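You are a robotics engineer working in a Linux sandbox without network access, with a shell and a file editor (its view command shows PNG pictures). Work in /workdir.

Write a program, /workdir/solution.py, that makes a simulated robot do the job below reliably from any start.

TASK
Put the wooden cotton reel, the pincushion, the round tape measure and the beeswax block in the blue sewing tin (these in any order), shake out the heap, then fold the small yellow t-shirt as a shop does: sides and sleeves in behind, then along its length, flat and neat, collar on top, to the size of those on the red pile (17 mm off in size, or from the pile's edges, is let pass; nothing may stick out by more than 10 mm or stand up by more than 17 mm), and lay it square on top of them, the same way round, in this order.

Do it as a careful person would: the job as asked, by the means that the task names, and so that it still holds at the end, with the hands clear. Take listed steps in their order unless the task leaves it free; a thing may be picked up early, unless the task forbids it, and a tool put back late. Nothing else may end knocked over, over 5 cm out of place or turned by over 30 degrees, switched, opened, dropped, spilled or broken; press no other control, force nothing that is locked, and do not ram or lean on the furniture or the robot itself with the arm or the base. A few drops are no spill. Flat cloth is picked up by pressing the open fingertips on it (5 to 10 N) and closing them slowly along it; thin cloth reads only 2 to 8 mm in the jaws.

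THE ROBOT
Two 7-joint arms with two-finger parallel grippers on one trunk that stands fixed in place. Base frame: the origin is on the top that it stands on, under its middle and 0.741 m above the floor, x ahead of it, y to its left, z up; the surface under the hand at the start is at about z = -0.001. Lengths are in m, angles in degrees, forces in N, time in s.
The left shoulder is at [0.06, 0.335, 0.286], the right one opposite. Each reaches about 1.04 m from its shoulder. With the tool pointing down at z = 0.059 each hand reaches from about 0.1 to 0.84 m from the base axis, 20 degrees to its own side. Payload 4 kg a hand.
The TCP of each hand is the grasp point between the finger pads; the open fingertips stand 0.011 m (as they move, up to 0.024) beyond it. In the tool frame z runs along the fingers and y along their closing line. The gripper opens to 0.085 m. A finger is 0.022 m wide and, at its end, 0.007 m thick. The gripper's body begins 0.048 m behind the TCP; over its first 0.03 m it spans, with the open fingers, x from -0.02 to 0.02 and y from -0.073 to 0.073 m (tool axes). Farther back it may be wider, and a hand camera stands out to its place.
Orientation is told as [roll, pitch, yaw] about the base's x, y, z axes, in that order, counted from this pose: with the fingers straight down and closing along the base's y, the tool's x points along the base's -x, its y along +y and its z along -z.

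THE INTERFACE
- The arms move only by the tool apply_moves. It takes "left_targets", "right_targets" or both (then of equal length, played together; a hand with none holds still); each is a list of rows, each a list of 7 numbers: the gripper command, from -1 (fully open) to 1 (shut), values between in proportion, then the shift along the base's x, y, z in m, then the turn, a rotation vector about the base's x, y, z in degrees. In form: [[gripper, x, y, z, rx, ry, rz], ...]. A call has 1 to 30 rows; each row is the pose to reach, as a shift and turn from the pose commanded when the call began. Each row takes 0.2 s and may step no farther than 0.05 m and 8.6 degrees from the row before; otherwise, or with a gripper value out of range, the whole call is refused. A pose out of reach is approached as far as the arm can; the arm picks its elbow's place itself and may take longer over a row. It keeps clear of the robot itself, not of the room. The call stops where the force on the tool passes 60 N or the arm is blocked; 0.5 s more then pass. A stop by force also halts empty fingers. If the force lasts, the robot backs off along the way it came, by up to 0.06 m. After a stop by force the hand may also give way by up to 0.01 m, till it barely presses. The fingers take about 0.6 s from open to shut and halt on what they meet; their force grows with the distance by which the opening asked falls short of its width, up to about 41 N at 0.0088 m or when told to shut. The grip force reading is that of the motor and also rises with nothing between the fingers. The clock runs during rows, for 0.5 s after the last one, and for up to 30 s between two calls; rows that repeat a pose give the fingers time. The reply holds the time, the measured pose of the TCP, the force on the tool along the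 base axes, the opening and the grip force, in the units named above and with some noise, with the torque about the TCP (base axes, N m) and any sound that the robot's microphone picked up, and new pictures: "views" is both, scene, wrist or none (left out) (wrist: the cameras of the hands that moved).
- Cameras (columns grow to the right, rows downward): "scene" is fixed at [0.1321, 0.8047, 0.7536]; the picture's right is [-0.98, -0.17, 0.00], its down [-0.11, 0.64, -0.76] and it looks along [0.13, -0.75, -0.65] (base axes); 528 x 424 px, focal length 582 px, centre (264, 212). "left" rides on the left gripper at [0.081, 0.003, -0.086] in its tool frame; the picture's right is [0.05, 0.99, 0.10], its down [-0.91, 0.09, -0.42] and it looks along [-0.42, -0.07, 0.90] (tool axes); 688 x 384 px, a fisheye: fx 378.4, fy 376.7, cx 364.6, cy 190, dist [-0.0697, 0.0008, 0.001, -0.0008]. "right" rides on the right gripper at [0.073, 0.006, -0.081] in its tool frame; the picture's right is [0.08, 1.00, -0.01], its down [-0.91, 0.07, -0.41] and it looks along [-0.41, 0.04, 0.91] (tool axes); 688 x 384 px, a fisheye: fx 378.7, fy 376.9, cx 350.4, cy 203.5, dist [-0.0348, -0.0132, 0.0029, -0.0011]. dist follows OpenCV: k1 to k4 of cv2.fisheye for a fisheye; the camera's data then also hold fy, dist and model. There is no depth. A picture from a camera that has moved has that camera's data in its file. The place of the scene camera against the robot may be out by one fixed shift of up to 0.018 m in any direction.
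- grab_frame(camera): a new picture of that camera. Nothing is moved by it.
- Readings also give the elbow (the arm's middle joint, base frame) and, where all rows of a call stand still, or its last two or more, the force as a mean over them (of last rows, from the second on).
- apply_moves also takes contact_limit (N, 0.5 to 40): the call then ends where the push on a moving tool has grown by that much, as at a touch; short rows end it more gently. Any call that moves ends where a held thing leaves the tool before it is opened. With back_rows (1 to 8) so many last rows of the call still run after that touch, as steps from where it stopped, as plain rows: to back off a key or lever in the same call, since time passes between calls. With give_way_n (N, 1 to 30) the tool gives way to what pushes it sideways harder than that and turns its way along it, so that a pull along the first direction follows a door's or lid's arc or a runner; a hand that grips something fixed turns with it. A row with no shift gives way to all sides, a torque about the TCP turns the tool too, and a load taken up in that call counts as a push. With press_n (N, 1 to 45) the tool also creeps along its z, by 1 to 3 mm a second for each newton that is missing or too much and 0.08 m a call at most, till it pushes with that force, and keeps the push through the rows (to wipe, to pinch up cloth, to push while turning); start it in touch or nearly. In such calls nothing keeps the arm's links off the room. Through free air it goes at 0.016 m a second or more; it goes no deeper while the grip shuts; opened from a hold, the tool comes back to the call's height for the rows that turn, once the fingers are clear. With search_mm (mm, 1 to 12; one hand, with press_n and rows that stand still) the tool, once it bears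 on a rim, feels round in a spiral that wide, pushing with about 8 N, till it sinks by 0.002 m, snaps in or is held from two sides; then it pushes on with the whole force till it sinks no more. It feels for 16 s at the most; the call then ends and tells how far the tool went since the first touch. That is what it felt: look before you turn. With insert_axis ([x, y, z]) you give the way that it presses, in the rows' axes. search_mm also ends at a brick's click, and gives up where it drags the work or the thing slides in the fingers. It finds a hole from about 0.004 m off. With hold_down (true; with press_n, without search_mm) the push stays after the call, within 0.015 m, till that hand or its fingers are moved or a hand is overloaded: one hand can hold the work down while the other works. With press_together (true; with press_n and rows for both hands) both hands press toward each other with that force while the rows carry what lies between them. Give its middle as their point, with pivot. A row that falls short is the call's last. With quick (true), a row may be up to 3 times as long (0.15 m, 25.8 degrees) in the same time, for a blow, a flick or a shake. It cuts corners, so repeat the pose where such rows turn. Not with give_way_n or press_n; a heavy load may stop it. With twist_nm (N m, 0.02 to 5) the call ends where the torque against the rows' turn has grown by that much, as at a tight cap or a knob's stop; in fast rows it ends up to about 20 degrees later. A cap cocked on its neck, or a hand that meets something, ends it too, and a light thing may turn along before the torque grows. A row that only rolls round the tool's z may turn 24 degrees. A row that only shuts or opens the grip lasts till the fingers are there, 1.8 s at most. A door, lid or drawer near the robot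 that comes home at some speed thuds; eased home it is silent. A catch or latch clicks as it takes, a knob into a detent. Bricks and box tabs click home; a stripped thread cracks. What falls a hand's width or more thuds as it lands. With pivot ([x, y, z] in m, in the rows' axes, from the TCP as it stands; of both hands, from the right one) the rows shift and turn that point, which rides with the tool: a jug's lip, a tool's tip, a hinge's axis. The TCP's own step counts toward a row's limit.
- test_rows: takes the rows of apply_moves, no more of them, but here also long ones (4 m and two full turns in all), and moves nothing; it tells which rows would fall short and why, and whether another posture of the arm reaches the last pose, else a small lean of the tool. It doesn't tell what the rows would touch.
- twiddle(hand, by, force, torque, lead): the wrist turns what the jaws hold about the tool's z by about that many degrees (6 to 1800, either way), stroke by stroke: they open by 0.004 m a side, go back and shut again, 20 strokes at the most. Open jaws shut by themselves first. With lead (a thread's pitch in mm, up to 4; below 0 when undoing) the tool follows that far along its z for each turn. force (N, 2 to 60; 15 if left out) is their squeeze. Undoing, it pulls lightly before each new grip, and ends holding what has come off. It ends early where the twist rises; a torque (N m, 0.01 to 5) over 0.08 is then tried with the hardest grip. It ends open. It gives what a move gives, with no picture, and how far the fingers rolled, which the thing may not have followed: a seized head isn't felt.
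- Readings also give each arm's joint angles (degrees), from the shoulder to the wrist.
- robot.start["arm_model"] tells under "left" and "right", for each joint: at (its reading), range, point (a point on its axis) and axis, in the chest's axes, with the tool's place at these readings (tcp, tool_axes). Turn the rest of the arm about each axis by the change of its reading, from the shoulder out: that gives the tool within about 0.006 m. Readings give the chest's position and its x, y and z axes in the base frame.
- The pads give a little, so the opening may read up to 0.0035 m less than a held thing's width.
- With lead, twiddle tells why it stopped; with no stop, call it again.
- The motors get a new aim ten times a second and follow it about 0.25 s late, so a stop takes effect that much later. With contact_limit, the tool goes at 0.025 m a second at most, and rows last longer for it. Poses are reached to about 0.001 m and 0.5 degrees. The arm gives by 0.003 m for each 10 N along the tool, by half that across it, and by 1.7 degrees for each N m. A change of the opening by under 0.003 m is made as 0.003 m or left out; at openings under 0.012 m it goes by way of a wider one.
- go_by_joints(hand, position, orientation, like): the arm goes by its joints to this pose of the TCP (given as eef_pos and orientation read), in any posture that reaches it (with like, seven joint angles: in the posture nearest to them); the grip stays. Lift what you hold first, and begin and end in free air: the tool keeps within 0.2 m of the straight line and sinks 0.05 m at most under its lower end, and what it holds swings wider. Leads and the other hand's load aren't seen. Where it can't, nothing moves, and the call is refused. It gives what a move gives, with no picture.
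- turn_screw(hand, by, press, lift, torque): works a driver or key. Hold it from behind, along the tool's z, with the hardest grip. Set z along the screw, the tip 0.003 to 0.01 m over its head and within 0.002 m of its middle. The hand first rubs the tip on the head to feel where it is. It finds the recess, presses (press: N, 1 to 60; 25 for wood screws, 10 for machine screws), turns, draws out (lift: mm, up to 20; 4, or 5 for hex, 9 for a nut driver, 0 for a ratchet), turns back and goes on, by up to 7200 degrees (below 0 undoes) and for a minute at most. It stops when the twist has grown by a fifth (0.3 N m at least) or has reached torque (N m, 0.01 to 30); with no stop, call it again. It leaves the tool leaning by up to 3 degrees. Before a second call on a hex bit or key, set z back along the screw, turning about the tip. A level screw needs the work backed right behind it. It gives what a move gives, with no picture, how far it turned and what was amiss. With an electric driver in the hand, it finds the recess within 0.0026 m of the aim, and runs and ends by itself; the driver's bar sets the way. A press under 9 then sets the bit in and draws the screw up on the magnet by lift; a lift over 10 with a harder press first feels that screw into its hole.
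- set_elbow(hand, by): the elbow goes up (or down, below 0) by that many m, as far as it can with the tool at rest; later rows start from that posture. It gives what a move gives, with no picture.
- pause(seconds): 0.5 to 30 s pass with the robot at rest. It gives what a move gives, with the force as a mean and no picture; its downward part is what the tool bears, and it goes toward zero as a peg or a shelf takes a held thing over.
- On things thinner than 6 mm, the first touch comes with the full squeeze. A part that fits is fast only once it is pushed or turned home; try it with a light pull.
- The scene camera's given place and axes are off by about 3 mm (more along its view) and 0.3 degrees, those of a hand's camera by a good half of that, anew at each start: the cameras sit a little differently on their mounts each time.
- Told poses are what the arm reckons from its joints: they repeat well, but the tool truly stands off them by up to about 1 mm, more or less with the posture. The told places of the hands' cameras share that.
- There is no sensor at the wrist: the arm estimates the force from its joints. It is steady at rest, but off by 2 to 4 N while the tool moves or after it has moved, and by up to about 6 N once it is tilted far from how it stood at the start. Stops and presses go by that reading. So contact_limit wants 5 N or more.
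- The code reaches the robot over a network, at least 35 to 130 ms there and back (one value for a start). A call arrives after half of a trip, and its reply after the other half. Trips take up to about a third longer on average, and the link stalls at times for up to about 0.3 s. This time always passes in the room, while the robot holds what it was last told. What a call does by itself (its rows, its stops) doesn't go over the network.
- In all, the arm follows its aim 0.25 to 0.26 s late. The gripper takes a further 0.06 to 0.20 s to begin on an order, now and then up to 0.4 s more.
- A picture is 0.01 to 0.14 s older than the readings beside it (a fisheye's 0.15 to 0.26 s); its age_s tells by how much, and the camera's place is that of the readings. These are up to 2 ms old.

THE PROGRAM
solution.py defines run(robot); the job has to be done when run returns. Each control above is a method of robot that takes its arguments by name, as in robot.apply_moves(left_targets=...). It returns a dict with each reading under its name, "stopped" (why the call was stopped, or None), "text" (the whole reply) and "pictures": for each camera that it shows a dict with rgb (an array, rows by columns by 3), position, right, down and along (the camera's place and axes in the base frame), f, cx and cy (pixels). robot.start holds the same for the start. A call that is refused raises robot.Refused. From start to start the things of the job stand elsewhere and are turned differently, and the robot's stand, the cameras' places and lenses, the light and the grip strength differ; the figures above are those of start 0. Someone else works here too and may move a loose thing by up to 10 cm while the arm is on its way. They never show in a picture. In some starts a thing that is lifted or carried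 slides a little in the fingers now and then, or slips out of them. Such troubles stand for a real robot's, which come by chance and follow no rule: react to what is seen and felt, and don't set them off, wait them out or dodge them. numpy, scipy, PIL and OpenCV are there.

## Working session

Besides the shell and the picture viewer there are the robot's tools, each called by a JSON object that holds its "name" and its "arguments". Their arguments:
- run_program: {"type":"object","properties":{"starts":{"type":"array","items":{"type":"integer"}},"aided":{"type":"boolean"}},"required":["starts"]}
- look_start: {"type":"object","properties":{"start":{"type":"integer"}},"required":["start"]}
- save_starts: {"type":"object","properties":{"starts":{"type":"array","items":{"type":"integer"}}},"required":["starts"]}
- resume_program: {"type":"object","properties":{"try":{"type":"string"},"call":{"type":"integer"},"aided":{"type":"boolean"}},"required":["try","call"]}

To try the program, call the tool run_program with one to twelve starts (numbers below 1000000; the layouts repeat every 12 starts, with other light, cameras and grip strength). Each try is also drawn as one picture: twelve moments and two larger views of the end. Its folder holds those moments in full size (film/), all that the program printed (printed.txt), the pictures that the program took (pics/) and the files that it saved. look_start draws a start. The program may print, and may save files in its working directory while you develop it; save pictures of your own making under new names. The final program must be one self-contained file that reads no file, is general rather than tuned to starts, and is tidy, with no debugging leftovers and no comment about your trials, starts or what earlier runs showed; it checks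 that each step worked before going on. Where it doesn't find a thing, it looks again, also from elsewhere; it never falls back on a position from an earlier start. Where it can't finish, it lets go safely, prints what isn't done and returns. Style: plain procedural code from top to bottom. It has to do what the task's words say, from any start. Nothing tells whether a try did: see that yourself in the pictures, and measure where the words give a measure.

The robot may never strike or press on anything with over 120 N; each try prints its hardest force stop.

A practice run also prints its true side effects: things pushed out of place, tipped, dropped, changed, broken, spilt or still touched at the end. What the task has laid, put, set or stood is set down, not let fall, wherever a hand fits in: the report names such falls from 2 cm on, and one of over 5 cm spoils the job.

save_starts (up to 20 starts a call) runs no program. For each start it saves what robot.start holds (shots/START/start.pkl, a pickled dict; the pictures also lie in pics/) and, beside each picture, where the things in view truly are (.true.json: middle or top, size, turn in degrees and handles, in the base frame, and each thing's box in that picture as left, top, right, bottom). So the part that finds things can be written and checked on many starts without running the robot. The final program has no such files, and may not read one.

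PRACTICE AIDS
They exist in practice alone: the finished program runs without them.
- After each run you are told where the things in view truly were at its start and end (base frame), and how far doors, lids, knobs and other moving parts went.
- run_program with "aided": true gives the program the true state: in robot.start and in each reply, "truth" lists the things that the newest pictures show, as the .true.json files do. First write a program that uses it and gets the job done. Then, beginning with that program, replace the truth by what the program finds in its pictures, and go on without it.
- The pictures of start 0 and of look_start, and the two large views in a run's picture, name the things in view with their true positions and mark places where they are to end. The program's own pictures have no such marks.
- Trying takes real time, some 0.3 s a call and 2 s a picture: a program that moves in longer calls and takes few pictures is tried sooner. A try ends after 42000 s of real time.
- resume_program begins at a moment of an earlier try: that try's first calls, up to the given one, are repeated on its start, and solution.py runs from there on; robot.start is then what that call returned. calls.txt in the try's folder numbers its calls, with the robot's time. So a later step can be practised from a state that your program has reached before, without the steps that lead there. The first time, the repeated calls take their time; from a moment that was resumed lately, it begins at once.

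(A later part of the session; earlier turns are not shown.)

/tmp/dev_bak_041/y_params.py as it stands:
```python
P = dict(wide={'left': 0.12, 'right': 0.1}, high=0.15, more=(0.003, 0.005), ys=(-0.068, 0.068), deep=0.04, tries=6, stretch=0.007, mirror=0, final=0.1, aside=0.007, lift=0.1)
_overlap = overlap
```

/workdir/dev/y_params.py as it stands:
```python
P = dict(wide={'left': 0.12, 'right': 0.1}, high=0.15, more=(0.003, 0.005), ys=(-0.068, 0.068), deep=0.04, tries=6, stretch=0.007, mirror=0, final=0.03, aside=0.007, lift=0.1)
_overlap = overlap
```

View /workdir/pics/a.png

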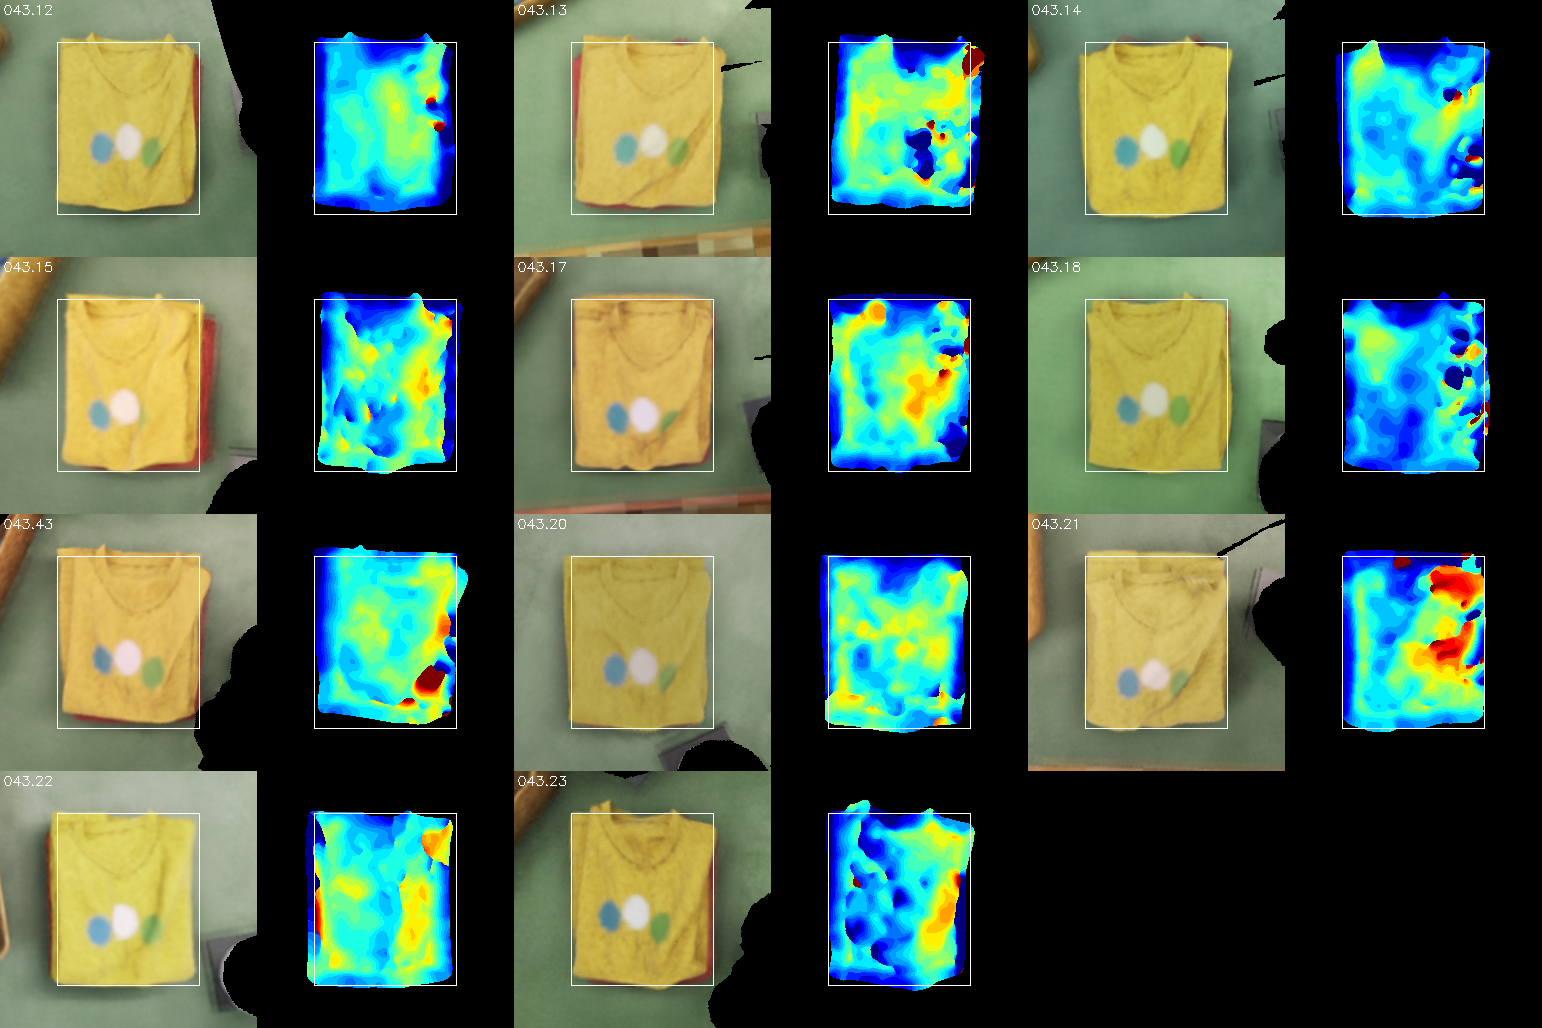

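```bash
cd /workdir; ls dev; wc -l dev/[a-g]_*.py dev/y_params.py; cat dev/a_motion.py
```

```text
a_motion.py
ac.py
b.sh
b_vision.py
c_room.py
chk.py
collect.py
crop.py
d_things.py
e.py
e_cloth.py
e_dry.py
e_lamp.py
e_main.py
ed.py
embed.py
f_pile.py
fake.py
fitik.py
g_job.py
gaps.py
geo.py
keys.pkl
kin.py
l.sh
lay.py
layouts.pkl
lib0.py
maps.py
maps0.py
maps1.py
mk.py
mosaic.py
o.sh
off.py
old
pk.py
plot.py
pre.py
raw.py
res.py
sc.py
seen.pkl
sf.py
sheet.py
st.py
states.pkl
strip.py
sum.sh
tab.py
top.py
v.py
y_params.py
z_dev.py
z_exp.py
  536 dev/a_motion.py
  203 dev/b_vision.py
  140 dev/c_room.py
  141 dev/d_things.py
  285 dev/e_cloth.py
   21 dev/e_dry.py
   13 dev/e_lamp.py
   11 dev/e_main.py
  265 dev/f_pile.py
  188 dev/g_job.py
    2 dev/y_params.py
 1805 total
import contextlib
import itertools

import cv2
import numpy as np
from scipy import ndimage
from scipy.sparse import csgraph
from scipy.spatial.transform import Rotation

HANDS = ('left', 'right')
OTHER = {'left': 'right', 'right': 'left'}
UP = np.array([0.0, 0.0, 1.0])
WIDEST = 0.085                      # opening of the jaws
FINGER = 0.022                      # width of a finger
TIP = 0.024                         # from the TCP to the shut fingertips
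WRIST = 0.31                        # from the wrist joint to the TCP
UPPER_ARM, FOREARM = 0.421, 0.314
TABLE = (1.45, 0.80)                # along the back wall, and out from it
SHELF_DEPTH, SHELF_HEIGHT = 0.34, 0.785
BRACKET_HEIGHT = 0.655
UNDER_LAMP = 0.712                  # how high above the table an elbow may be below the shelf's front
BARRED = 1000.0                     # the cost of what can't be done

st = {}                             # the robot, its newest readings and what has been found
chance = np.random.default_rng(0)   # for the search of ways through the joints


class Failed(Exception):
    """A step could not be done."""


def expect(true, trouble):
    if not true:
        raise Failed(trouble)


# ---------------------------------------------------------------- geometry

def length(v):
    return np.linalg.norm(v, axis=-1)


def unit(v):
    return np.asarray(v, float) / (np.linalg.norm(v, axis=-1, keepdims=True) + 1e-12)


def heading(degrees):
    a = np.radians(degrees)
    return np.stack([np.cos(a), np.sin(a), 0 * a], -1)


def bearing(v):
    return np.degrees(np.arctan2(v[..., 1], v[..., 0]))


def wrap(degrees, period=360.0):
    return (degrees + period / 2) % period - period / 2


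def at(point, height=0.0):
    """The place at this height above the table."""
    return np.array([point[0], point[1], st['table_z'] + height])


def turn(vector):
    return Rotation.from_rotvec(vector, degrees=True).as_matrix()


def turn_between(first, second):
    return Rotation.from_matrix(second @ first.T).as_rotvec(degrees=True)


def tool(facing, lean=0.0, toward=0.0):
    """Tool axes: fingers down with the camera on the side `facing`, then leant to point `toward`."""
    return turn(lean * heading(toward - 90)) @ np.column_stack([heading(facing), heading(facing - 90), -UP])


def into(frame, points):
    """Points of the base frame as seen from a frame (x, y, yaw) on the table."""
    return (np.asarray(points)[..., :2] - frame[:2]) @ heading(frame[2] + np.array([0, 90]))[:, :2].T


def out_of(frame, points, height=0.0):
    """Points given in a frame (x, y, yaw) on the table, as places in the base frame."""
    return at(frame, height) + np.asarray(points, float) @ heading(frame[2] + np.array([0, 90]))


def placed(frames, points):
    """Where points given in a frame lie, for any number of frames."""
    x, y = heading(frames[..., None, 2])[..., :2], heading(frames[..., None, 2] + 90)[..., :2]
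    return frames[..., None, :2] + points[:, :1] * x + points[:, 1:] * y


def shifted(frame, x, y=0.0, yaw=0.0):
    return np.r_[out_of(frame, (x, y))[:2], frame[2] + yaw]


def lattice(low, high, count=8):
    return np.reshape(np.stack(np.meshgrid(*np.linspace(low, high, count).T), -1), (-1, 2))


def patch(frame, low, high, height=0.0):
    """Places that cover a rectangle given in a frame."""
    return out_of(frame, lattice(low, high), height)


def footprint(size, count=6):
    return lattice(-np.array(size[:2]) / 2, np.array(size[:2]) / 2, count)


def beside(frame, size, points):
    """How far points lie outside a rectangle; below zero inside it."""
    out = np.abs(into(frame, points)) - np.array(size[:2]) / 2
    return length(np.maximum(out, 0)) + np.minimum(out.max(-1), 0)


def lack(value, wanted, scale):
    """A cost that grows as a value falls short of what is wanted."""
    return (np.maximum(wanted - value, 0) / scale) ** 2


# ---------------------------------------------------------------- the arms' model

def pose(hand):
    """The place of the fingertips and the tool's axes."""
    axes = Rotation.from_euler('xyz', st['now'][hand + '_orientation'], degrees=True).as_matrix() @ tool(180)
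    return st['now'][hand + '_eef_pos'] + TIP * axes[:, 2], axes


def joints(hand):
    return np.array(st['now'][hand + '_joint angles'], float)


def holds(hand):
    return st['gap'][hand] == 0


def shoulder(hand):
    return st['arm'][hand]['shoulder']


def read_arms(start):
    st['arm'] = {}
    for hand in HANDS:
        arm = st['arm'][hand] = {key: np.array(value, float) for key, value in start['arm_model'][hand].items()}
        points = np.vstack([arm['point'], arm['tcp'] + TIP * arm['tool_axes'][2]]) + start['chest position']
        arm.update(foot=points[0], link=np.diff(points, axis=0), shoulder=np.r_[points[0, :2], points[1, 2]],
                   side=0, stoop=-90, cross=np.cross(np.eye(3), unit(arm['axis'])[:, None]))


def mind_lamp(table_z):
    """Where an upright upper arm would touch the lamp, keep it stooped to the side on which it is."""
    for hand, arm in st['arm'].items():
        headroom = (table_z + UNDER_LAMP - shoulder(hand)[2]) / UPPER_ARM
        if headroom < 0.998 and into(st['table'], shoulder(hand))[1] < SHELF_DEPTH + 0.12:
            arm.update(side=np.sign(joints(hand)[1]), stoop=np.degrees(np.arccos(headroom)))
        else:
            arm.update(side=0, stoop=-90)


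def kinematics(hand, q):
    """Fingertips, tool axes, and a point and the direction of each joint's axis, for any number of postures."""
    arm = st['arm'][hand]
    a = np.radians(q - arm['at'])[..., None, None]
    turns = np.eye(3) + np.sin(a) * arm['cross'] + (1 - np.cos(a)) * (arm['cross'] @ arm['cross'])
    for i in range(1, 7):
        turns[..., i, :, :] = turns[..., i - 1, :, :] @ turns[..., i, :, :]
    links = (turns @ arm['link'][..., None])[..., 0]
    ends = arm['foot'] + np.cumsum(links, -2)
    return ends[..., 6, :], turns[..., 6, :, :] @ arm['tool_axes'].T, ends - links, (turns @ arm['axis'][..., None])[..., 0]


def settle(hand, q, tip, axes, free=np.ones(7)):
    """Joint angles for poses by the least change from q, as the arm finds them, and whether they get there."""
    for _ in range(9):
        now, now_axes, points, directions = kinematics(hand, q)
        spin = axes @ np.swapaxes(now_axes, -1, -2)
        error = np.concatenate([tip - now, 0.5 * (spin - np.swapaxes(spin, -1, -2))[..., [2, 0, 1], [1, 2, 0]]], -1)
        there = (np.abs(error).max(-1) < 0.001) & (np.trace(spin, axis1=-1, axis2=-2) > 2)
        if there.all():
            break
        columns = np.concatenate([np.cross(directions, now[..., None, :] - points), directions], -1) * free[:, None]
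        square = np.swapaxes(columns, -1, -2) @ columns + 1e-5 * np.eye(6)
        change = np.degrees(columns @ np.linalg.solve(square, error[..., None]))[..., 0]
        q = q + change * np.minimum(1, 25 / (np.abs(change).max(-1, keepdims=True) + 1e-9))
    return q, there


def postures(hand, tip, axes, twist):
    """Elbow-up joint angles for a row of poses, with the upper arm twisted as given, and whether they get there."""
    wrist = tip - (TIP + WRIST) * axes[:, :, 2] - shoulder(hand)
    span = np.clip(length(wrist), 0.2, 0.73)
    lift = np.arccos((UPPER_ARM ** 2 + span ** 2 - FOREARM ** 2) / (2 * UPPER_ARM * span))
    q = np.zeros((len(axes), 7))
    q[:, 0] = bearing(wrist) * st['arm'][hand]['axis'][0, 2]
    q[:, 1] = np.degrees(np.arccos(unit(wrist)[:, 2]) - lift)
    q[:, 3] = np.degrees(np.arccos((span ** 2 - UPPER_ARM ** 2 - FOREARM ** 2) / (2 * UPPER_ARM * FOREARM)))
    _, straight, _, directions = kinematics(hand, q)
    m = np.swapaxes(straight, 1, 2) @ axes
    angles = np.degrees([np.arctan2(m[:, 1, 2], m[:, 0, 2]), np.arccos(np.clip(m[:, 2, 2], -1, 1)), np.arctan2(m[:, 2, 1], -m[:, 2, 0])]).T
    angles = np.where(np.abs(angles[:, :1]) > 110, wrap(angles * [1, -1, 1] + [180, 0, 180]), angles)
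    q[:, 4:] = angles * np.sign((directions[:, 4:] @ straight)[:, [0, 1, 2], [2, 1, 2]])
    for part in (0.5, 1):
        q[:, 2] = part * twist
        q, there = settle(hand, q, tip, axes, free=np.array([1, 1, 0, 1, 1, 1, 1]))
    q = np.where(st['arm'][hand]['side'] * q[:, 1:2] < 0, q * [1, -1, 1, 1, 1, 1, 1] + [180, 0, 180, 0, 0, 0, 0], q)
    return wrap(q), there


def joint_room(hand, q):
    """Degrees to the nearest end of a joint, to a nearly straight elbow or to the lamp."""
    arm = st['arm'][hand]
    ends = np.minimum(q - arm['range'][:, 0], arm['range'][:, 1] - q).min(-1)
    return np.minimum.reduce([ends, np.abs(q[..., 3]) - 10, arm['side'] * q[..., 1] - arm['stoop']])


def arm_balls(hand, q):
    """The arm as balls (x, y, z, radius): pedestal, upper arm, forearm, hand and fingers."""
    tip, axes, points, _ = kinematics(hand, q)
    top, elbow, wrist, gap = shoulder(hand), points[..., 3:4, :], points[..., 5:6, :], st['gap'][hand]
    parts = [(0, 0, -0.274, 0.045), (0, 0, -0.224, 0.042), (0, 0, -0.174, 0.042), (0, 0, -0.129, 0.042),
             (0.055, 0.02, -0.184, 0.03), (0.055, -0.02, -0.184, 0.03), (0.083, 0, -0.117, 0.024), (-0.045, 0, -0.144, 0.02)]
    for side in (-1, 1):
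        parts += [(0, side * (0.035 + 0.22 * gap), -0.09, 0.02), (0, side * (0.015 + gap / 2), -0.052, 0.016),
                  (0, side * (0.004 + gap / 2), -0.019, 0.011)]
    parts = np.array(parts)
    centres = np.concatenate([top + 0 * elbow - np.array([0.25, 0.19, 0.13, 0.07, 0])[:, None] * UP,
                              top + np.linspace(0.2, 1, 5)[:, None] * (elbow - top),
                              elbow + np.linspace(0.25, 1, 4)[:, None] * (wrist - elbow),
                              tip[..., None, :] + parts[:, :3] @ np.swapaxes(axes, -1, -2)], -2)
    radii = np.r_[[0.05] * 4, 0.068, 0.058, 0.05, 0.05, 0.055, 0.062, 0.054, 0.046, 0.045, 0.052, parts[:, 3]]
    return np.concatenate([centres, radii[:, None] + 0 * centres[..., :1]], -1)


def ball_gap(some, others):
    a, b = some[..., :3], others[..., :3]
    squares = (a * a).sum(-1)[..., None] + (b * b).sum(-1)[..., None, :] - 2 * a @ np.swapaxes(b, -1, -2)
    return (np.sqrt(np.abs(squares)) - some[..., None, 3] - others[..., None, :, 3]).min((-1, -2))


MAST = np.array([(0, 0, 0.03, 0.055), (0.025, 0, 0.09, 0.038), (-0.05, 0, 0.105, 0.035), (-0.085, 0, 0.11, 0.035)]
                + [(-0.005 - 0.2 * z, 0, 0.11 + z, 0.02) for z in np.arange(0.03, 0.9, 0.03)])


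def room_gap(balls):
    """The least distance of an arm from the walls, the shelf, the table, what stands on it and its own pedestal."""
    moving = balls[..., 5:, :]
    along, out = np.moveaxis(into(st['table'], moving), -1, 0)
    height, radius = moving[..., 2] - st['table_z'], moving[..., 3]
    shelf = np.hypot(np.maximum(out - SHELF_DEPTH, 0), np.maximum(SHELF_HEIGHT - height, 0))
    shelf[..., :6] += 0.02          # the elbow passes under it even at its highest
    strut = BRACKET_HEIGHT + (SHELF_HEIGHT - BRACKET_HEIGHT) * out / 0.28
    bracket = np.hypot(np.minimum(np.abs(along - 0.015), np.abs(along - TABLE[0] + 0.015)),
                       np.maximum.reduce([0.9 * (strut - height), out - 0.28, 0 * out]))
    gaps = [along, out, shelf, bracket]
    for frame, size in st['boxes'].values():
        gaps.append(np.hypot(np.maximum(beside(frame, size, moving), 0), np.maximum(height - size[2], 0)))
    return np.minimum.reduce([(np.minimum.reduce(gaps) - radius).min(-1), (height - radius)[..., :-6].min(-1),
                              ball_gap(moving, MAST), ball_gap(balls[..., 15:, :], balls[..., :7, :])])


# ---------------------------------------------------------------- planning

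LEANS = np.array([np.zeros(3)] + [lean * heading(side) for lean in (8, 16, 25, 35, 46, 58, 72, 86) for side in range(0, 360, 30)])


def cut_up(paths, step, swing):
    """Each hand's waypoints (place, axes, a size) with so many put between that no step or turn is too large."""
    result = {hand: [path[0]] for hand, path in paths.items()}
    for k in range(1, max(map(len, paths.values()))):
        legs = {hand: (result[hand][-1], path[min(k, len(path) - 1)]) for hand, path in paths.items()}
        turns = {hand: turn_between(a[1], b[1]) for hand, (a, b) in legs.items()}
        count = int(np.ceil(max(max(length(b[0] - a[0]) / step, length(turns[hand]) / swing, 1) for hand, (a, b) in legs.items())))
        for hand, (a, b) in legs.items():
            result[hand] += [(a[0] + f * (b[0] - a[0]), turn(f * turns[hand]) @ a[1], (1 - f) * abs(a[2]) + f * abs(b[2]))
                             for f in np.arange(1, count) / count] + [b]
    return result


def strain(hand, q, there, other):
    """The cost of postures: it grows near joint ends, near the room and near the other arm's balls."""
    balls = arm_balls(hand, q)
    gap, room = np.minimum(room_gap(balls), ball_gap(balls, other)), joint_room(hand, q)
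    return lack(gap, 0.03, 0.01) + lack(room, 15, 6) + lack(np.abs(q[..., 5]), 20, 12) + BARRED * (~there | (gap < 0.004) | (room < 2.5))


def best_leans(hand, nodes, others, anew):
    """The cheapest way to lean one tool along its nodes (place, axes, lean allowed): cost, axes and postures.

    An allowance below zero keeps the closing line level, so that both fingertips touch together.
    """
    layers = []
    for (tip, wanted, slack), other in zip(nodes, others):
        leans = LEANS[(length(LEANS) <= abs(slack) + 0.5) & ((slack > 0) | (np.abs(LEANS[:, 0]) < 0.1))]
        axes, own = wanted @ turn(leans), 2 * (length(leans) / max(abs(slack), 1)) ** 2
        if layers:
            swing = length(layers[-1][0][:, None, :, 2] - axes[:, :, 2])
            total = cost[:, None] + 8 * swing ** 2 + (swing / 0.45) ** 6
            back = total.argmin(0)
            q, there = settle(hand, layers[-1][1][back], tip, axes)
            cost = total.min(0) + own + strain(hand, q, there, other) + (np.abs(q - layers[-1][1][back]).max(1) / 40) ** 4
        elif anew:
            twist = np.repeat([0, 25, -25, 55, -55], len(axes))
            axes, back = np.tile(axes, (5, 1, 1)), None
            q, there = postures(hand, tip, axes, twist)
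            cost = np.tile(own, 5) + (twist / 60) ** 2 + strain(hand, q, there, other)
        else:
            axes, q, back, cost = pose(hand)[1][None], joints(hand)[None], None, np.zeros(1)
        layers.append((axes, q, back))
    best, chosen = cost.argmin(), []
    for axes, q, back in layers[::-1]:
        chosen.insert(0, (axes[best], q[best]))
        best = None if back is None else back[best]
    return cost.min(), [axes for axes, _ in chosen], np.array([q for _, q in chosen])


def plan(paths, anew=False):
    """Leans and postures for waypoints (place, axes, lean allowed); `anew` leaves the first posture free."""
    nodes = cut_up(paths, 0.09, 30)
    count = len(next(iter(nodes.values())))
    balls = {hand: [arm_balls(hand, joints(hand))[:5 if hand in paths or anew and not holds(hand) else None]] * count
             for hand in HANDS}
    result = {'cost': {}, 'path': {}, 'q': {}}
    for hand in list(paths) * len(paths):
        result['cost'][hand], axes, result['q'][hand] = best_leans(hand, nodes[hand], balls[OTHER[hand]], anew)
        result['path'][hand] = [(node[0] + FINGER / 2 * abs(a[2, 0]) * UP, a) for node, a in zip(nodes[hand], axes)]
        balls[hand] = arm_balls(hand, result['q'][hand])
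    halfway = [arm_balls(hand, (q[1:] + q[:-1]) / 2) for hand, q in result['q'].items()]
    crossing = len(halfway) == 2 and (ball_gap(*halfway) < 0).any()
    return dict(result, cost=sum(result['cost'].values()) + BARRED * crossing)


def cheapest(plans, good=0):
    """The cheapest of some plans, or the first that is good enough."""
    best = {'cost': np.inf}
    for one in plans:
        best = min(best, one, key=lambda one: one['cost'])
        if best['cost'] < good:
            break
    return best


def dearer(one, by):
    return dict(one, cost=one['cost'] + by)


def half_turned(path):
    return [(tip, axes * [-1, -1, 1], slack) for tip, axes, slack in path]


def plan_either_way(paths, gap):
    """The best plan from a free posture for jaws open this wide, with each tool as given or half a turn round."""
    gaps, st['gap'] = st['gap'], dict(st['gap'], **dict.fromkeys(paths, gap))
    choices = [[(plan({hand: way}, True)['cost'], hand, way) for way in (path, half_turned(path))] for hand, path in paths.items()]
    best = {'cost': np.inf}
    for choice in sorted(itertools.product(*choices), key=lambda choice: sum(c[0] for c in choice)):
        if sum(c[0] for c in choice) < best['cost'] - 1:
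            best = cheapest([best, plan({hand: way for _, hand, way in choice}, True)])
    st['gap'] = gaps
    return best


# ---------------------------------------------------------------- moving

def command(name, **arguments):
    try:
        st['now'] = getattr(st['robot'], name)(**arguments)
    except st['robot'].Refused as refusal:
        raise Failed('a move is refused: %s' % refusal) from refusal
    return st['now']


def jaw(hand):
    return st['now'][hand + '_finger_gap']


def force(hand):
    return np.array(st['now'][hand + '_ft_force'])


def grip_value(gap):
    return float(np.clip(1 - 2 * gap / WIDEST, -1, 1))


def check_rows(rows):
    """Refuse rows in which an arm would fall short or come to touch something."""
    balls = {hand: arm_balls(hand, joints(hand)) for hand in HANDS}
    for hand in rows:
        angles = [joints(hand)]
        for tip, axes, _ in rows[hand][1:]:
            q, there = settle(hand, angles[-1], tip, axes)
            if not there or joint_room(hand, q) < -2:
                raise Failed('the %s arm does not reach' % hand)
            angles.append(q)
        balls[hand] = arm_balls(hand, np.array(angles))
    gaps = np.minimum.reduce([room_gap(balls[hand]) for hand in rows] + [ball_gap(*balls.values())])
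    if gaps.min() < min(0, gaps[0]) - 0.004:
        raise Failed('an arm has no room for its move')


def move(paths, pace=0.045, rest=0, **options):
    """Go along waypoints (fingertips, axes, opening; None keeps one), `pace` metres a row; False if stopped."""
    full = {}
    for hand, path in paths.items():
        full[hand] = [(*pose(hand), st['gap'][hand])]
        for given in path:
            full[hand].append(tuple(old if new is None else new for old, new in zip(full[hand][-1], (*given, None, None))))
    rows = cut_up(full, pace, 24 if options.get('quick') else 8)
    check_rows(rows)
    rows = {hand: [(tip - TIP * axes[:, 2], axes, gap) for tip, axes, gap in row + row[-1:] * rest] for hand, row in rows.items()}
    for first in range(0, len(next(iter(rows.values()))) - 1, 30):
        targets = {}
        for hand, row in rows.items():
            (origin, origin_axes, _), *part = row[first:first + 31]
            targets[hand + '_targets'] = [[grip_value(gap), *(p - origin), *turn_between(origin_axes, axes)] for p, axes, gap in part]
            st['gap'][hand] = float(part[-1][2])
        if command('apply_moves', **targets, **options)['stopped']:
            return False
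    return True


def upright(hand):
    """The tool's axes without its lean."""
    axes = pose(hand)[1]
    return turn(unit(np.cross(axes[:, 2], -UP)) * np.degrees(np.arccos(np.clip(-axes[2, 2], -1, 1)))) @ axes


def carry(paths, **options):
    """Go along waypoints (fingertips, axes, lean allowed), leaning the tools as the arms need."""
    best = plan({hand: [(pose(hand)[0], upright(hand), 90)] + path for hand, path in paths.items()})
    return move({hand: path[1:] for hand, path in best['path'].items()}, **options)


def follow(paths, pace=0.045):
    """Go along planned waypoints, with other leans if the arms have come to stand otherwise than planned."""
    try:
        return move(paths, pace)
    except Failed:
        return carry({hand: [(*waypoint, 35) for waypoint in path] for hand, path in paths.items()}, pace=pace)


def joint_line(first, second):
    return np.linspace(first, second, 3 + int(np.abs(second - first)[:6].max() / 4 + abs(second - first)[6] / 20))[1:-1]


def is_free(hand, q, other, floor):
    """Which postures keep the least gap and the hand's least height given in `floor`."""
    balls = arm_balls(hand, q)
    return (np.minimum(room_gap(balls), ball_gap(balls, other)) >= floor[0]) & ((balls[:, 13:, 2] - balls[:, 13:, 3]).min(1) >= floor[1])


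def drawn_in(hand, q):
    """A posture with the forearm pointing about as in q and the hand close to the pedestal."""
    toward = q[0] - q[2]
    twist = np.copysign(135, q[2] - toward) * (st['arm'][hand]['side'] > 0)
    return np.array([np.clip(toward + twist, -170, 170), 20 if twist else -18, twist, 120, -twist / 9, 78, q[6]])


def joint_route(hand, goal):
    """Postures that lead to the goal by straight lines in the joints; None if no way is found."""
    now = joints(hand)
    other = arm_balls(OTHER[hand], joints(OTHER[hand]))
    ends = arm_balls(hand, np.array([now, goal]))
    if ball_gap(ends[1], other) < 0 or joint_room(hand, goal) < 0:
        return None
    floor = (min(0.014, room_gap(ends).min(), ball_gap(ends, other).min()) - 0.002,
             min(st['table_z'] + 0.14, (ends[:, 13:, 2] - ends[:, 13:, 3]).min()) - 0.01)
    spread = np.linspace(4, 45, 240)[:, None] * [1, 0.6, 1, 0.6, 0.5, 0.6, 0.3]
    vias = now + np.clip(chance.uniform(-0.3, 1.3, (len(spread), 1)), 0, 1) * (goal - now) + chance.normal(0, spread)
    vias[:100:4] = [drawn_in(hand, via) for via in vias[:100:4]] + chance.normal(0, spread[:100:4])
    nodes = np.vstack([now, goal, vias[(joint_room(hand, vias) > 4) & is_free(hand, vias, other, floor)]])
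    costs = np.abs(nodes[:, None] - nodes).max(2) + 15
    for _ in range(1500):
        route, onward = [0], csgraph.dijkstra(costs, indices=1, return_predecessors=True)[1]
        if onward[0] < 0:
            break
        while route[-1] != 1 and is_free(hand, joint_line(nodes[route[-1]], nodes[onward[route[-1]]]), other, floor).all():
            route.append(onward[route[-1]])
        if route[-1] == 1:
            return list(nodes[route[1:]])
        blocked = [route[-1], onward[route[-1]]]
        costs[blocked] += 4
        costs[blocked, blocked[::-1]] = np.inf
    return None


def go_to_posture(hand, goal):
    """Take an empty hand through free air to these joint angles; False if no way is found."""
    route = joint_route(hand, goal) if np.abs(goal - joints(hand)).max() > 1 else []
    while route:
        tip, axes, _, _ = kinematics(hand, route[0])
        orientation = Rotation.from_matrix(axes @ tool(180).T).as_euler('xyz', degrees=True)
        try:
            command('go_by_joints', hand=hand, position=(tip - TIP * axes[:, 2]).tolist(),
                    orientation=orientation.tolist(), like=route[0].tolist())
        except Failed:
            if np.abs(route[0] - joints(hand)).max() < 15:
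                return False
            route.insert(0, (route[0] + joints(hand)) / 2)
            continue
        if st['now']['stopped']:
            raise Failed('the %s arm was stopped on its way' % hand)
        route.pop(0)
    return route is not None


def make_way(hand, balls):
    """Park an empty hand well clear of these balls, unless it is so already; False if no way is found."""
    if holds(hand) or ball_gap(arm_balls(hand, joints(hand))[6:], balls) > 0.035:
        return True
    side, far, high, twist = np.transpose([*itertools.product(range(-170, 171, 10), (0.23, 0.28, 0.35, 0.45), (0.17, 0.3),
                                                              (0, 45, -45) if st['arm'][hand]['side'] else (0,))])
    tips = at(shoulder(hand)) + far[:, None] * heading(side) + high[:, None] * UP
    q, there = postures(hand, tips, np.array([tool(s) for s in side]), twist)
    q[:, 6] = np.clip(joints(hand)[6], -150, 150)
    cost = (strain(hand, q, there, arm_balls(OTHER[hand], joints(OTHER[hand]))) + np.abs(q - joints(hand)).max(1) / 30
            + lack(ball_gap(arm_balls(hand, q)[:, 6:], balls), 0.08, 0.015))
    return any(go_to_posture(hand, q[i]) for i in np.argsort(cost)[:24:3] if cost[i] < BARRED)


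def begin(best):
    """Take the empty hands to where a plan begins, and an idle hand out of its way."""
    def arrive(hand):
        if hand in best['q']:
            return go_to_posture(hand, best['q'][hand][0])
        return make_way(hand, arm_balls(OTHER[hand], best['q'][OTHER[hand]]).reshape(-1, 4))

    expect(best['cost'] < BARRED, 'the arms do not reach')
    order = sorted(HANDS, key=lambda hand: hand in best['q'])
    for first, second in (order, order, order[::-1]) * 2:
        there = arrive(first)
        if arrive(second) and (there or arrive(first)):
            return
        for hand in (hand for hand in (second, first, second) if not holds(hand)):
            go_to_posture(hand, drawn_in(hand, joints(hand)))
    raise Failed('the arms find no way')
```

```bash
cd /workdir; cat dev/c_room.py; cat dev/y_params.py; cat dev/e_main.py; cat dev/b.sh
```

```text
# ---------------------------------------------------------------- finding things

BOARD = (0.29, 0.19, 0.011)         # sizes: length, width, height
TIN, TIN_FLOOR, TIN_FULL = (0.17, 0.14, 0.035), 0.004, 0.046
PILE = (0.223, 0.184, 0.042)
BASKET = (0.3, 0.23, 0.085)
SIZES = {'pincushion': (0.048, 0.048, 0.04), 'tape measure': (0.05, 0.05, 0.018),
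         'reel': (0.032, 0.032, 0.042), 'beeswax': (0.045, 0.028, 0.02)}

# How each thing looks from above: length, width, corner radius and height of its outline, and its colour.
LOOKS = {'board': (0.285, 0.185, 0, 0.011, not_table),
         'tin': (0.167, 0.137, 0.012, 0.033, blueness), 'pile': (0.206, 0.178, 0.012, 0.038, redness),
         'basket': (0.296, 0.226, 0.025, 0.075, not_table), 'pincushion': (0.048, 0.048, 0.024, 0.024, greenness),
         'tape measure': (0.05, 0.05, 0.025, 0.018, whiteness), 'reel': (0.032, 0.032, 0.016, 0.042, creaminess),
         'beeswax': (0.045, 0.028, 0.002, 0.02, creaminess)}
SURE = 0.72                         # the least score of a match that is believed


def level(points):
    """The height of the highest surface under some places: the table's, the board's or the pile's."""
    return max(size[2] * float(np.min(beside(st[name], size, points)) < 0) for name, size in (('board', BOARD), ('pile', PILE)))


def free_room(points, but=None):
    """How far places on the table lie from its edges, the robot's feet and what stands on it."""
    along, out = np.moveaxis(into(st['table'], points), -1, 0)
    gaps = [along, out, TABLE[0] - along, TABLE[1] - out, length(points[..., :2]) - 0.05]
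    gaps += [length(points[..., :2] - shoulder(hand)[:2]) - 0.055 for hand in HANDS]
    return np.min(gaps + [beside(*box, points) for name, box in st['boxes'].items() if name != but], 0)


def edge_directions(image, faint):
    """Cosine and sine of twice the direction of the edges in a map, fading where they are faint."""
    x, y = np.gradient(image, axis=(0, 1))
    return np.dstack([(x * x - y * y).sum(2), 2 * (x * y).sum(2)]) / ((x * x + y * y).sum(2, keepdims=True) + faint ** 2)


def template(name, yaw, cell):
    long, wide, corner, _, _ = LOOKS[name]
    out = (beside(np.array([0, 0, yaw]), (long - 2 * corner, wide - 2 * corner), grid(np.hypot(long, wide) / 2 + 2 * cell, cell)) - corner) / cell
    rim, inside, round_it = np.exp(-2 * out ** 2), out < 0, (out > 0) & (out < 0.1 * wide / cell)
    return np.dstack([edge_directions(out[..., None], 0.1) * rim[..., None] / rim.sum(),
                      0.6 * inside / inside.sum() - 0.4 * round_it / round_it.sum()]).astype(np.float32)


def find(pictures, name, near, reach, base=0.0, but=()):
    """The best match for a thing within reach of a place and outside some boxes: its frame and how good it is."""
    long, wide, corner, height, colour = LOOKS[name]
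    frame, cell = np.r_[near[:2], 0], max(long / 24, 0.002)
    yaws = np.arange(0, 180, 5.0) if 2 * corner < long else np.zeros(1)
    while True:
        half = np.hypot(long, wide) / 2 + 2 * cell
        points, total, weights = out_of(frame, grid(half + reach, cell), base + height), 0, 1e-4
        for picture in pictures:
            layers = np.dstack([np.log(picture['rgb'] + 40.0), np.clip(colour(picture), 0, 1)])
            values, weight = sample(picture, cv2.GaussianBlur(layers, (0, 0), np.clip(350 * cell, 1, 5)), points)
            weight = cv2.erode(weight, disc(1))[..., None]
            total, weights = total + weight * np.dstack([edge_directions(values[..., :3], 0.03 + 6 * min(cell, 0.01)), values[..., 3]]), weights + weight
        total[beside(shifted(st['table'], TABLE[0] / 2, TABLE[1] / 2), TABLE, points) > 0.02] = 0
        for box in but:
            total[beside(*box, points) < 0] = 0
        scores = np.array([cv2.matchTemplate((total / weights).astype(np.float32), template(name, yaw, cell), cv2.TM_CCORR) for yaw in yaws])
        k, *spot = np.unravel_index(scores.argmax(), scores.shape)
        frame = np.r_[out_of(frame, (np.array(spot) - (len(scores[k]) - 1) / 2) * cell)[:2], frame[2] + yaws[k]]
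        if cell < max(0.0011, long / 160):
            return frame, scores.max()
        reach, cell = 1.5 * cell, cell / 2.6
        yaws = np.degrees(2 * cell / long) * np.arange(-4, 5) if len(yaws) > 1 else yaws


def find_table(pictures):
    """The table's frame, in the corner of the two walls, from the edges of its green top."""
    rims = [np.zeros((0, 2))]
    for picture in pictures:
        red, green, blue = colours(picture)
        top = cv2.morphologyEx(((green > 1.13 * red) & (green > 1.08 * blue) & (green > 40)).astype(np.uint8), cv2.MORPH_OPEN, disc(2))
        contours, _ = cv2.findContours(top, cv2.RETR_EXTERNAL, cv2.CHAIN_APPROX_NONE)
        rims += [on_level(picture, contour[:, 0], 0)[:, :2] for contour in contours if cv2.contourArea(contour) > 3000]
    rim = np.vstack(rims)
    if len(rim) < 300:
        raise Failed('the table is not to be seen')
    angles = np.arange(-60, 60, 0.25)
    ahead = rim @ heading(angles)[:, :2].T
    at_wall = np.abs(ahead - np.percentile(ahead, 98, axis=0)) < 0.006
    best = at_wall.sum(0).argmax()
    left = heading(angles[best] + 90)
    right_wall = min(np.percentile(rim @ left[:2], 0.5) - 0.008, shoulder('right') @ left - 0.1)
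    corner = (np.median(ahead[at_wall[:, best], best]) + 0.008) * heading(angles[best]) + right_wall * left
    st['table'] = np.r_[corner[:2], angles[best] + 90]


def find_furnishings(pictures):
    """Find the board with the tin, the pile and the baskets; False if one of them is in doubt."""
    middle = out_of(st['table'], np.array(TABLE) / 2)
    st['tin'], tin = find(pictures, 'tin', middle, 0.7, BOARD[2])
    st['board'], board = find(pictures, 'board', st['tin'], 0.15)
    st['pile'], pile = find(pictures, 'pile', middle, 0.7, but=[(st['board'], BOARD)])
    st['boxes'], scores = {'pile': (st['pile'], PILE)}, [tin, board, pile]
    for name in ('one basket', 'other basket'):
        frame, score = find(pictures, 'basket', middle, 0.7, but=[(st['board'], BOARD), *st['boxes'].values()])
        st['boxes'][name] = (frame, BASKET)
        scores.append(score)
    return min(scores) > SURE


def feel_table():
    """Find the table's height by resting the fingertips on a bare place."""
    spots = patch(st['table'], (0.2, 0.14), (1.25, 0.38))
    off_board = beside(st['board'], BOARD, spots)
    spots = spots[np.argsort(lack(np.minimum(free_room(spots), off_board), 0.07, 0.03) + off_board)[:4]]
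    best = cheapest([plan({hand: [(spot + up * UP, upright(hand), slack) for up, slack in ((0.15, 25), (0.07, 8), (0, 0))]}, True)
                     for spot in spots for hand in HANDS])
    begin(best)
    (hand, (above, _, (spot, axes))), = best['path'].items()
    move({hand: [(spot + 0.016 * UP, axes, 0.02)]})
    for _ in range(8):
        before = pose(hand)[0][2]
        command('apply_moves', **{hand + '_targets': [[grip_value(0.02), 0, 0, 0, 0, 0, 0]] * 12}, press_n=7)
        if before - pose(hand)[0][2] < 0.002:
            st['table_z'] = pose(hand)[0][2]
            mind_lamp(st['table_z'])
            return move({hand: [above]})
    raise Failed('the table is not to be felt')


def survey():
    start = st['robot'].start
    pictures = [dict(start['pictures'][hand], hidden=robot_in(start['pictures'][hand], hand)) for hand in HANDS]
    find_table(pictures)
    mind_lamp(st['table_z'] - 0.007)
    for parts in (2, 4):
        for low, high in itertools.pairwise(np.linspace(0.05, TABLE[0] - 0.05, parts + 1)):
            points = patch(st['table'], (low, 0.1), (high, 0.68), 0.04)
            pictures += view(points, heights=(0.45, 0.55, 0.62), most=2, enough=0.88)
            find_table(pictures)
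        if find_furnishings(pictures):
            return feel_table()
    raise Failed('the tin, the pile or a basket is not to be seen')
P = dict(wide={'left': 0.12, 'right': 0.1}, high=0.15, more=(0.003, 0.005), ys=(-0.068, 0.068), deep=0.04, tries=6, stretch=0.007, mirror=0, final=0.03, aside=0.007, lift=0.1)
_overlap = overlap
def main():
    st['table_z'] = -0.004; st['left undone'] = []
    variants()
    try: job()
    finally: finish_measure()
def variants():
    n = which()[0]; P.update(tries=2); log('## variant', P, which())
traced('survey', lambda r: (st['table'], st['table_z'])); traced('fill_tin'); traced('see_pile', lambda r: st['pile']); traced('choose_place', lambda r: (into(st['table'], st['place']), st['place'][2] - st['table'][2] + 90, into(st['place'], st['across'])))
traced('move_tin', lambda r: st['tin']); traced('spread'); traced('see_packet', lambda r: (into(st['pile'], r[0]), round(wrap(r[0][2] - st['pile'][2])), np.ptp(r[1], axis=0))); traced('follow_pile', lambda r: (st['pile'], into(st['home'], st['pile']), round(st['pile'][2] - st['home'][2]))); traced('push', lambda r: (into(st['home'], st['pile']), round(st['pile'][2] - st['home'][2]))); traced('next_push', lambda r: r); traced('tug', lambda r: np.array(P['tug'])); traced('see_stack', lambda r: (into(st['pile'], r[0]), round(wrap(r[0][2] - st['pile'][2])), np.ptp(r[1], axis=0))); traced('lay_on_pile')
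traced('best_landing', lambda r: (st.update(route=r['frames']), round(r['cost']), round(r['pile'][2] - st['home'][2])))
traced('see_cloth'); traced('see_things', lambda r: np.array(list(st['things'].values())).ravel())
#!/bin/bash
cd /workdir; python3 dev/mk.py dev/a_motion.py dev/b_vision.py dev/c_room.py dev/d_things.py dev/e_cloth.py dev/f_pile.py dev/g_job.py dev/y_params.py dev/z_dev.py dev/z_exp.py dev/e_dry.py dev/e.py
export OMP_NUM_THREADS=1
[ $# -gt 0 ] && printf '%s\n' "$@" | xargs -P 2 -I{} sh -c 'python3 dev/fake.py $(echo {} | tr , " ") >/dev/null'
for s in "$@"; do f=/tmp/dry${s%%,*}/out.txt; echo -n "$s: "; grep -oE " t [0-9.]+" $f | tail -1 | tr '\n' ' '; grep -E "^cost|^[A-Za-z]*Error|^Failed|Trouble|Not done|line .* in " $f | sed 's/|.*//; s/ *File.*py", line [0-9]* *, in//' | tr '\n' ';' | cut -c1-420; echo; done
```

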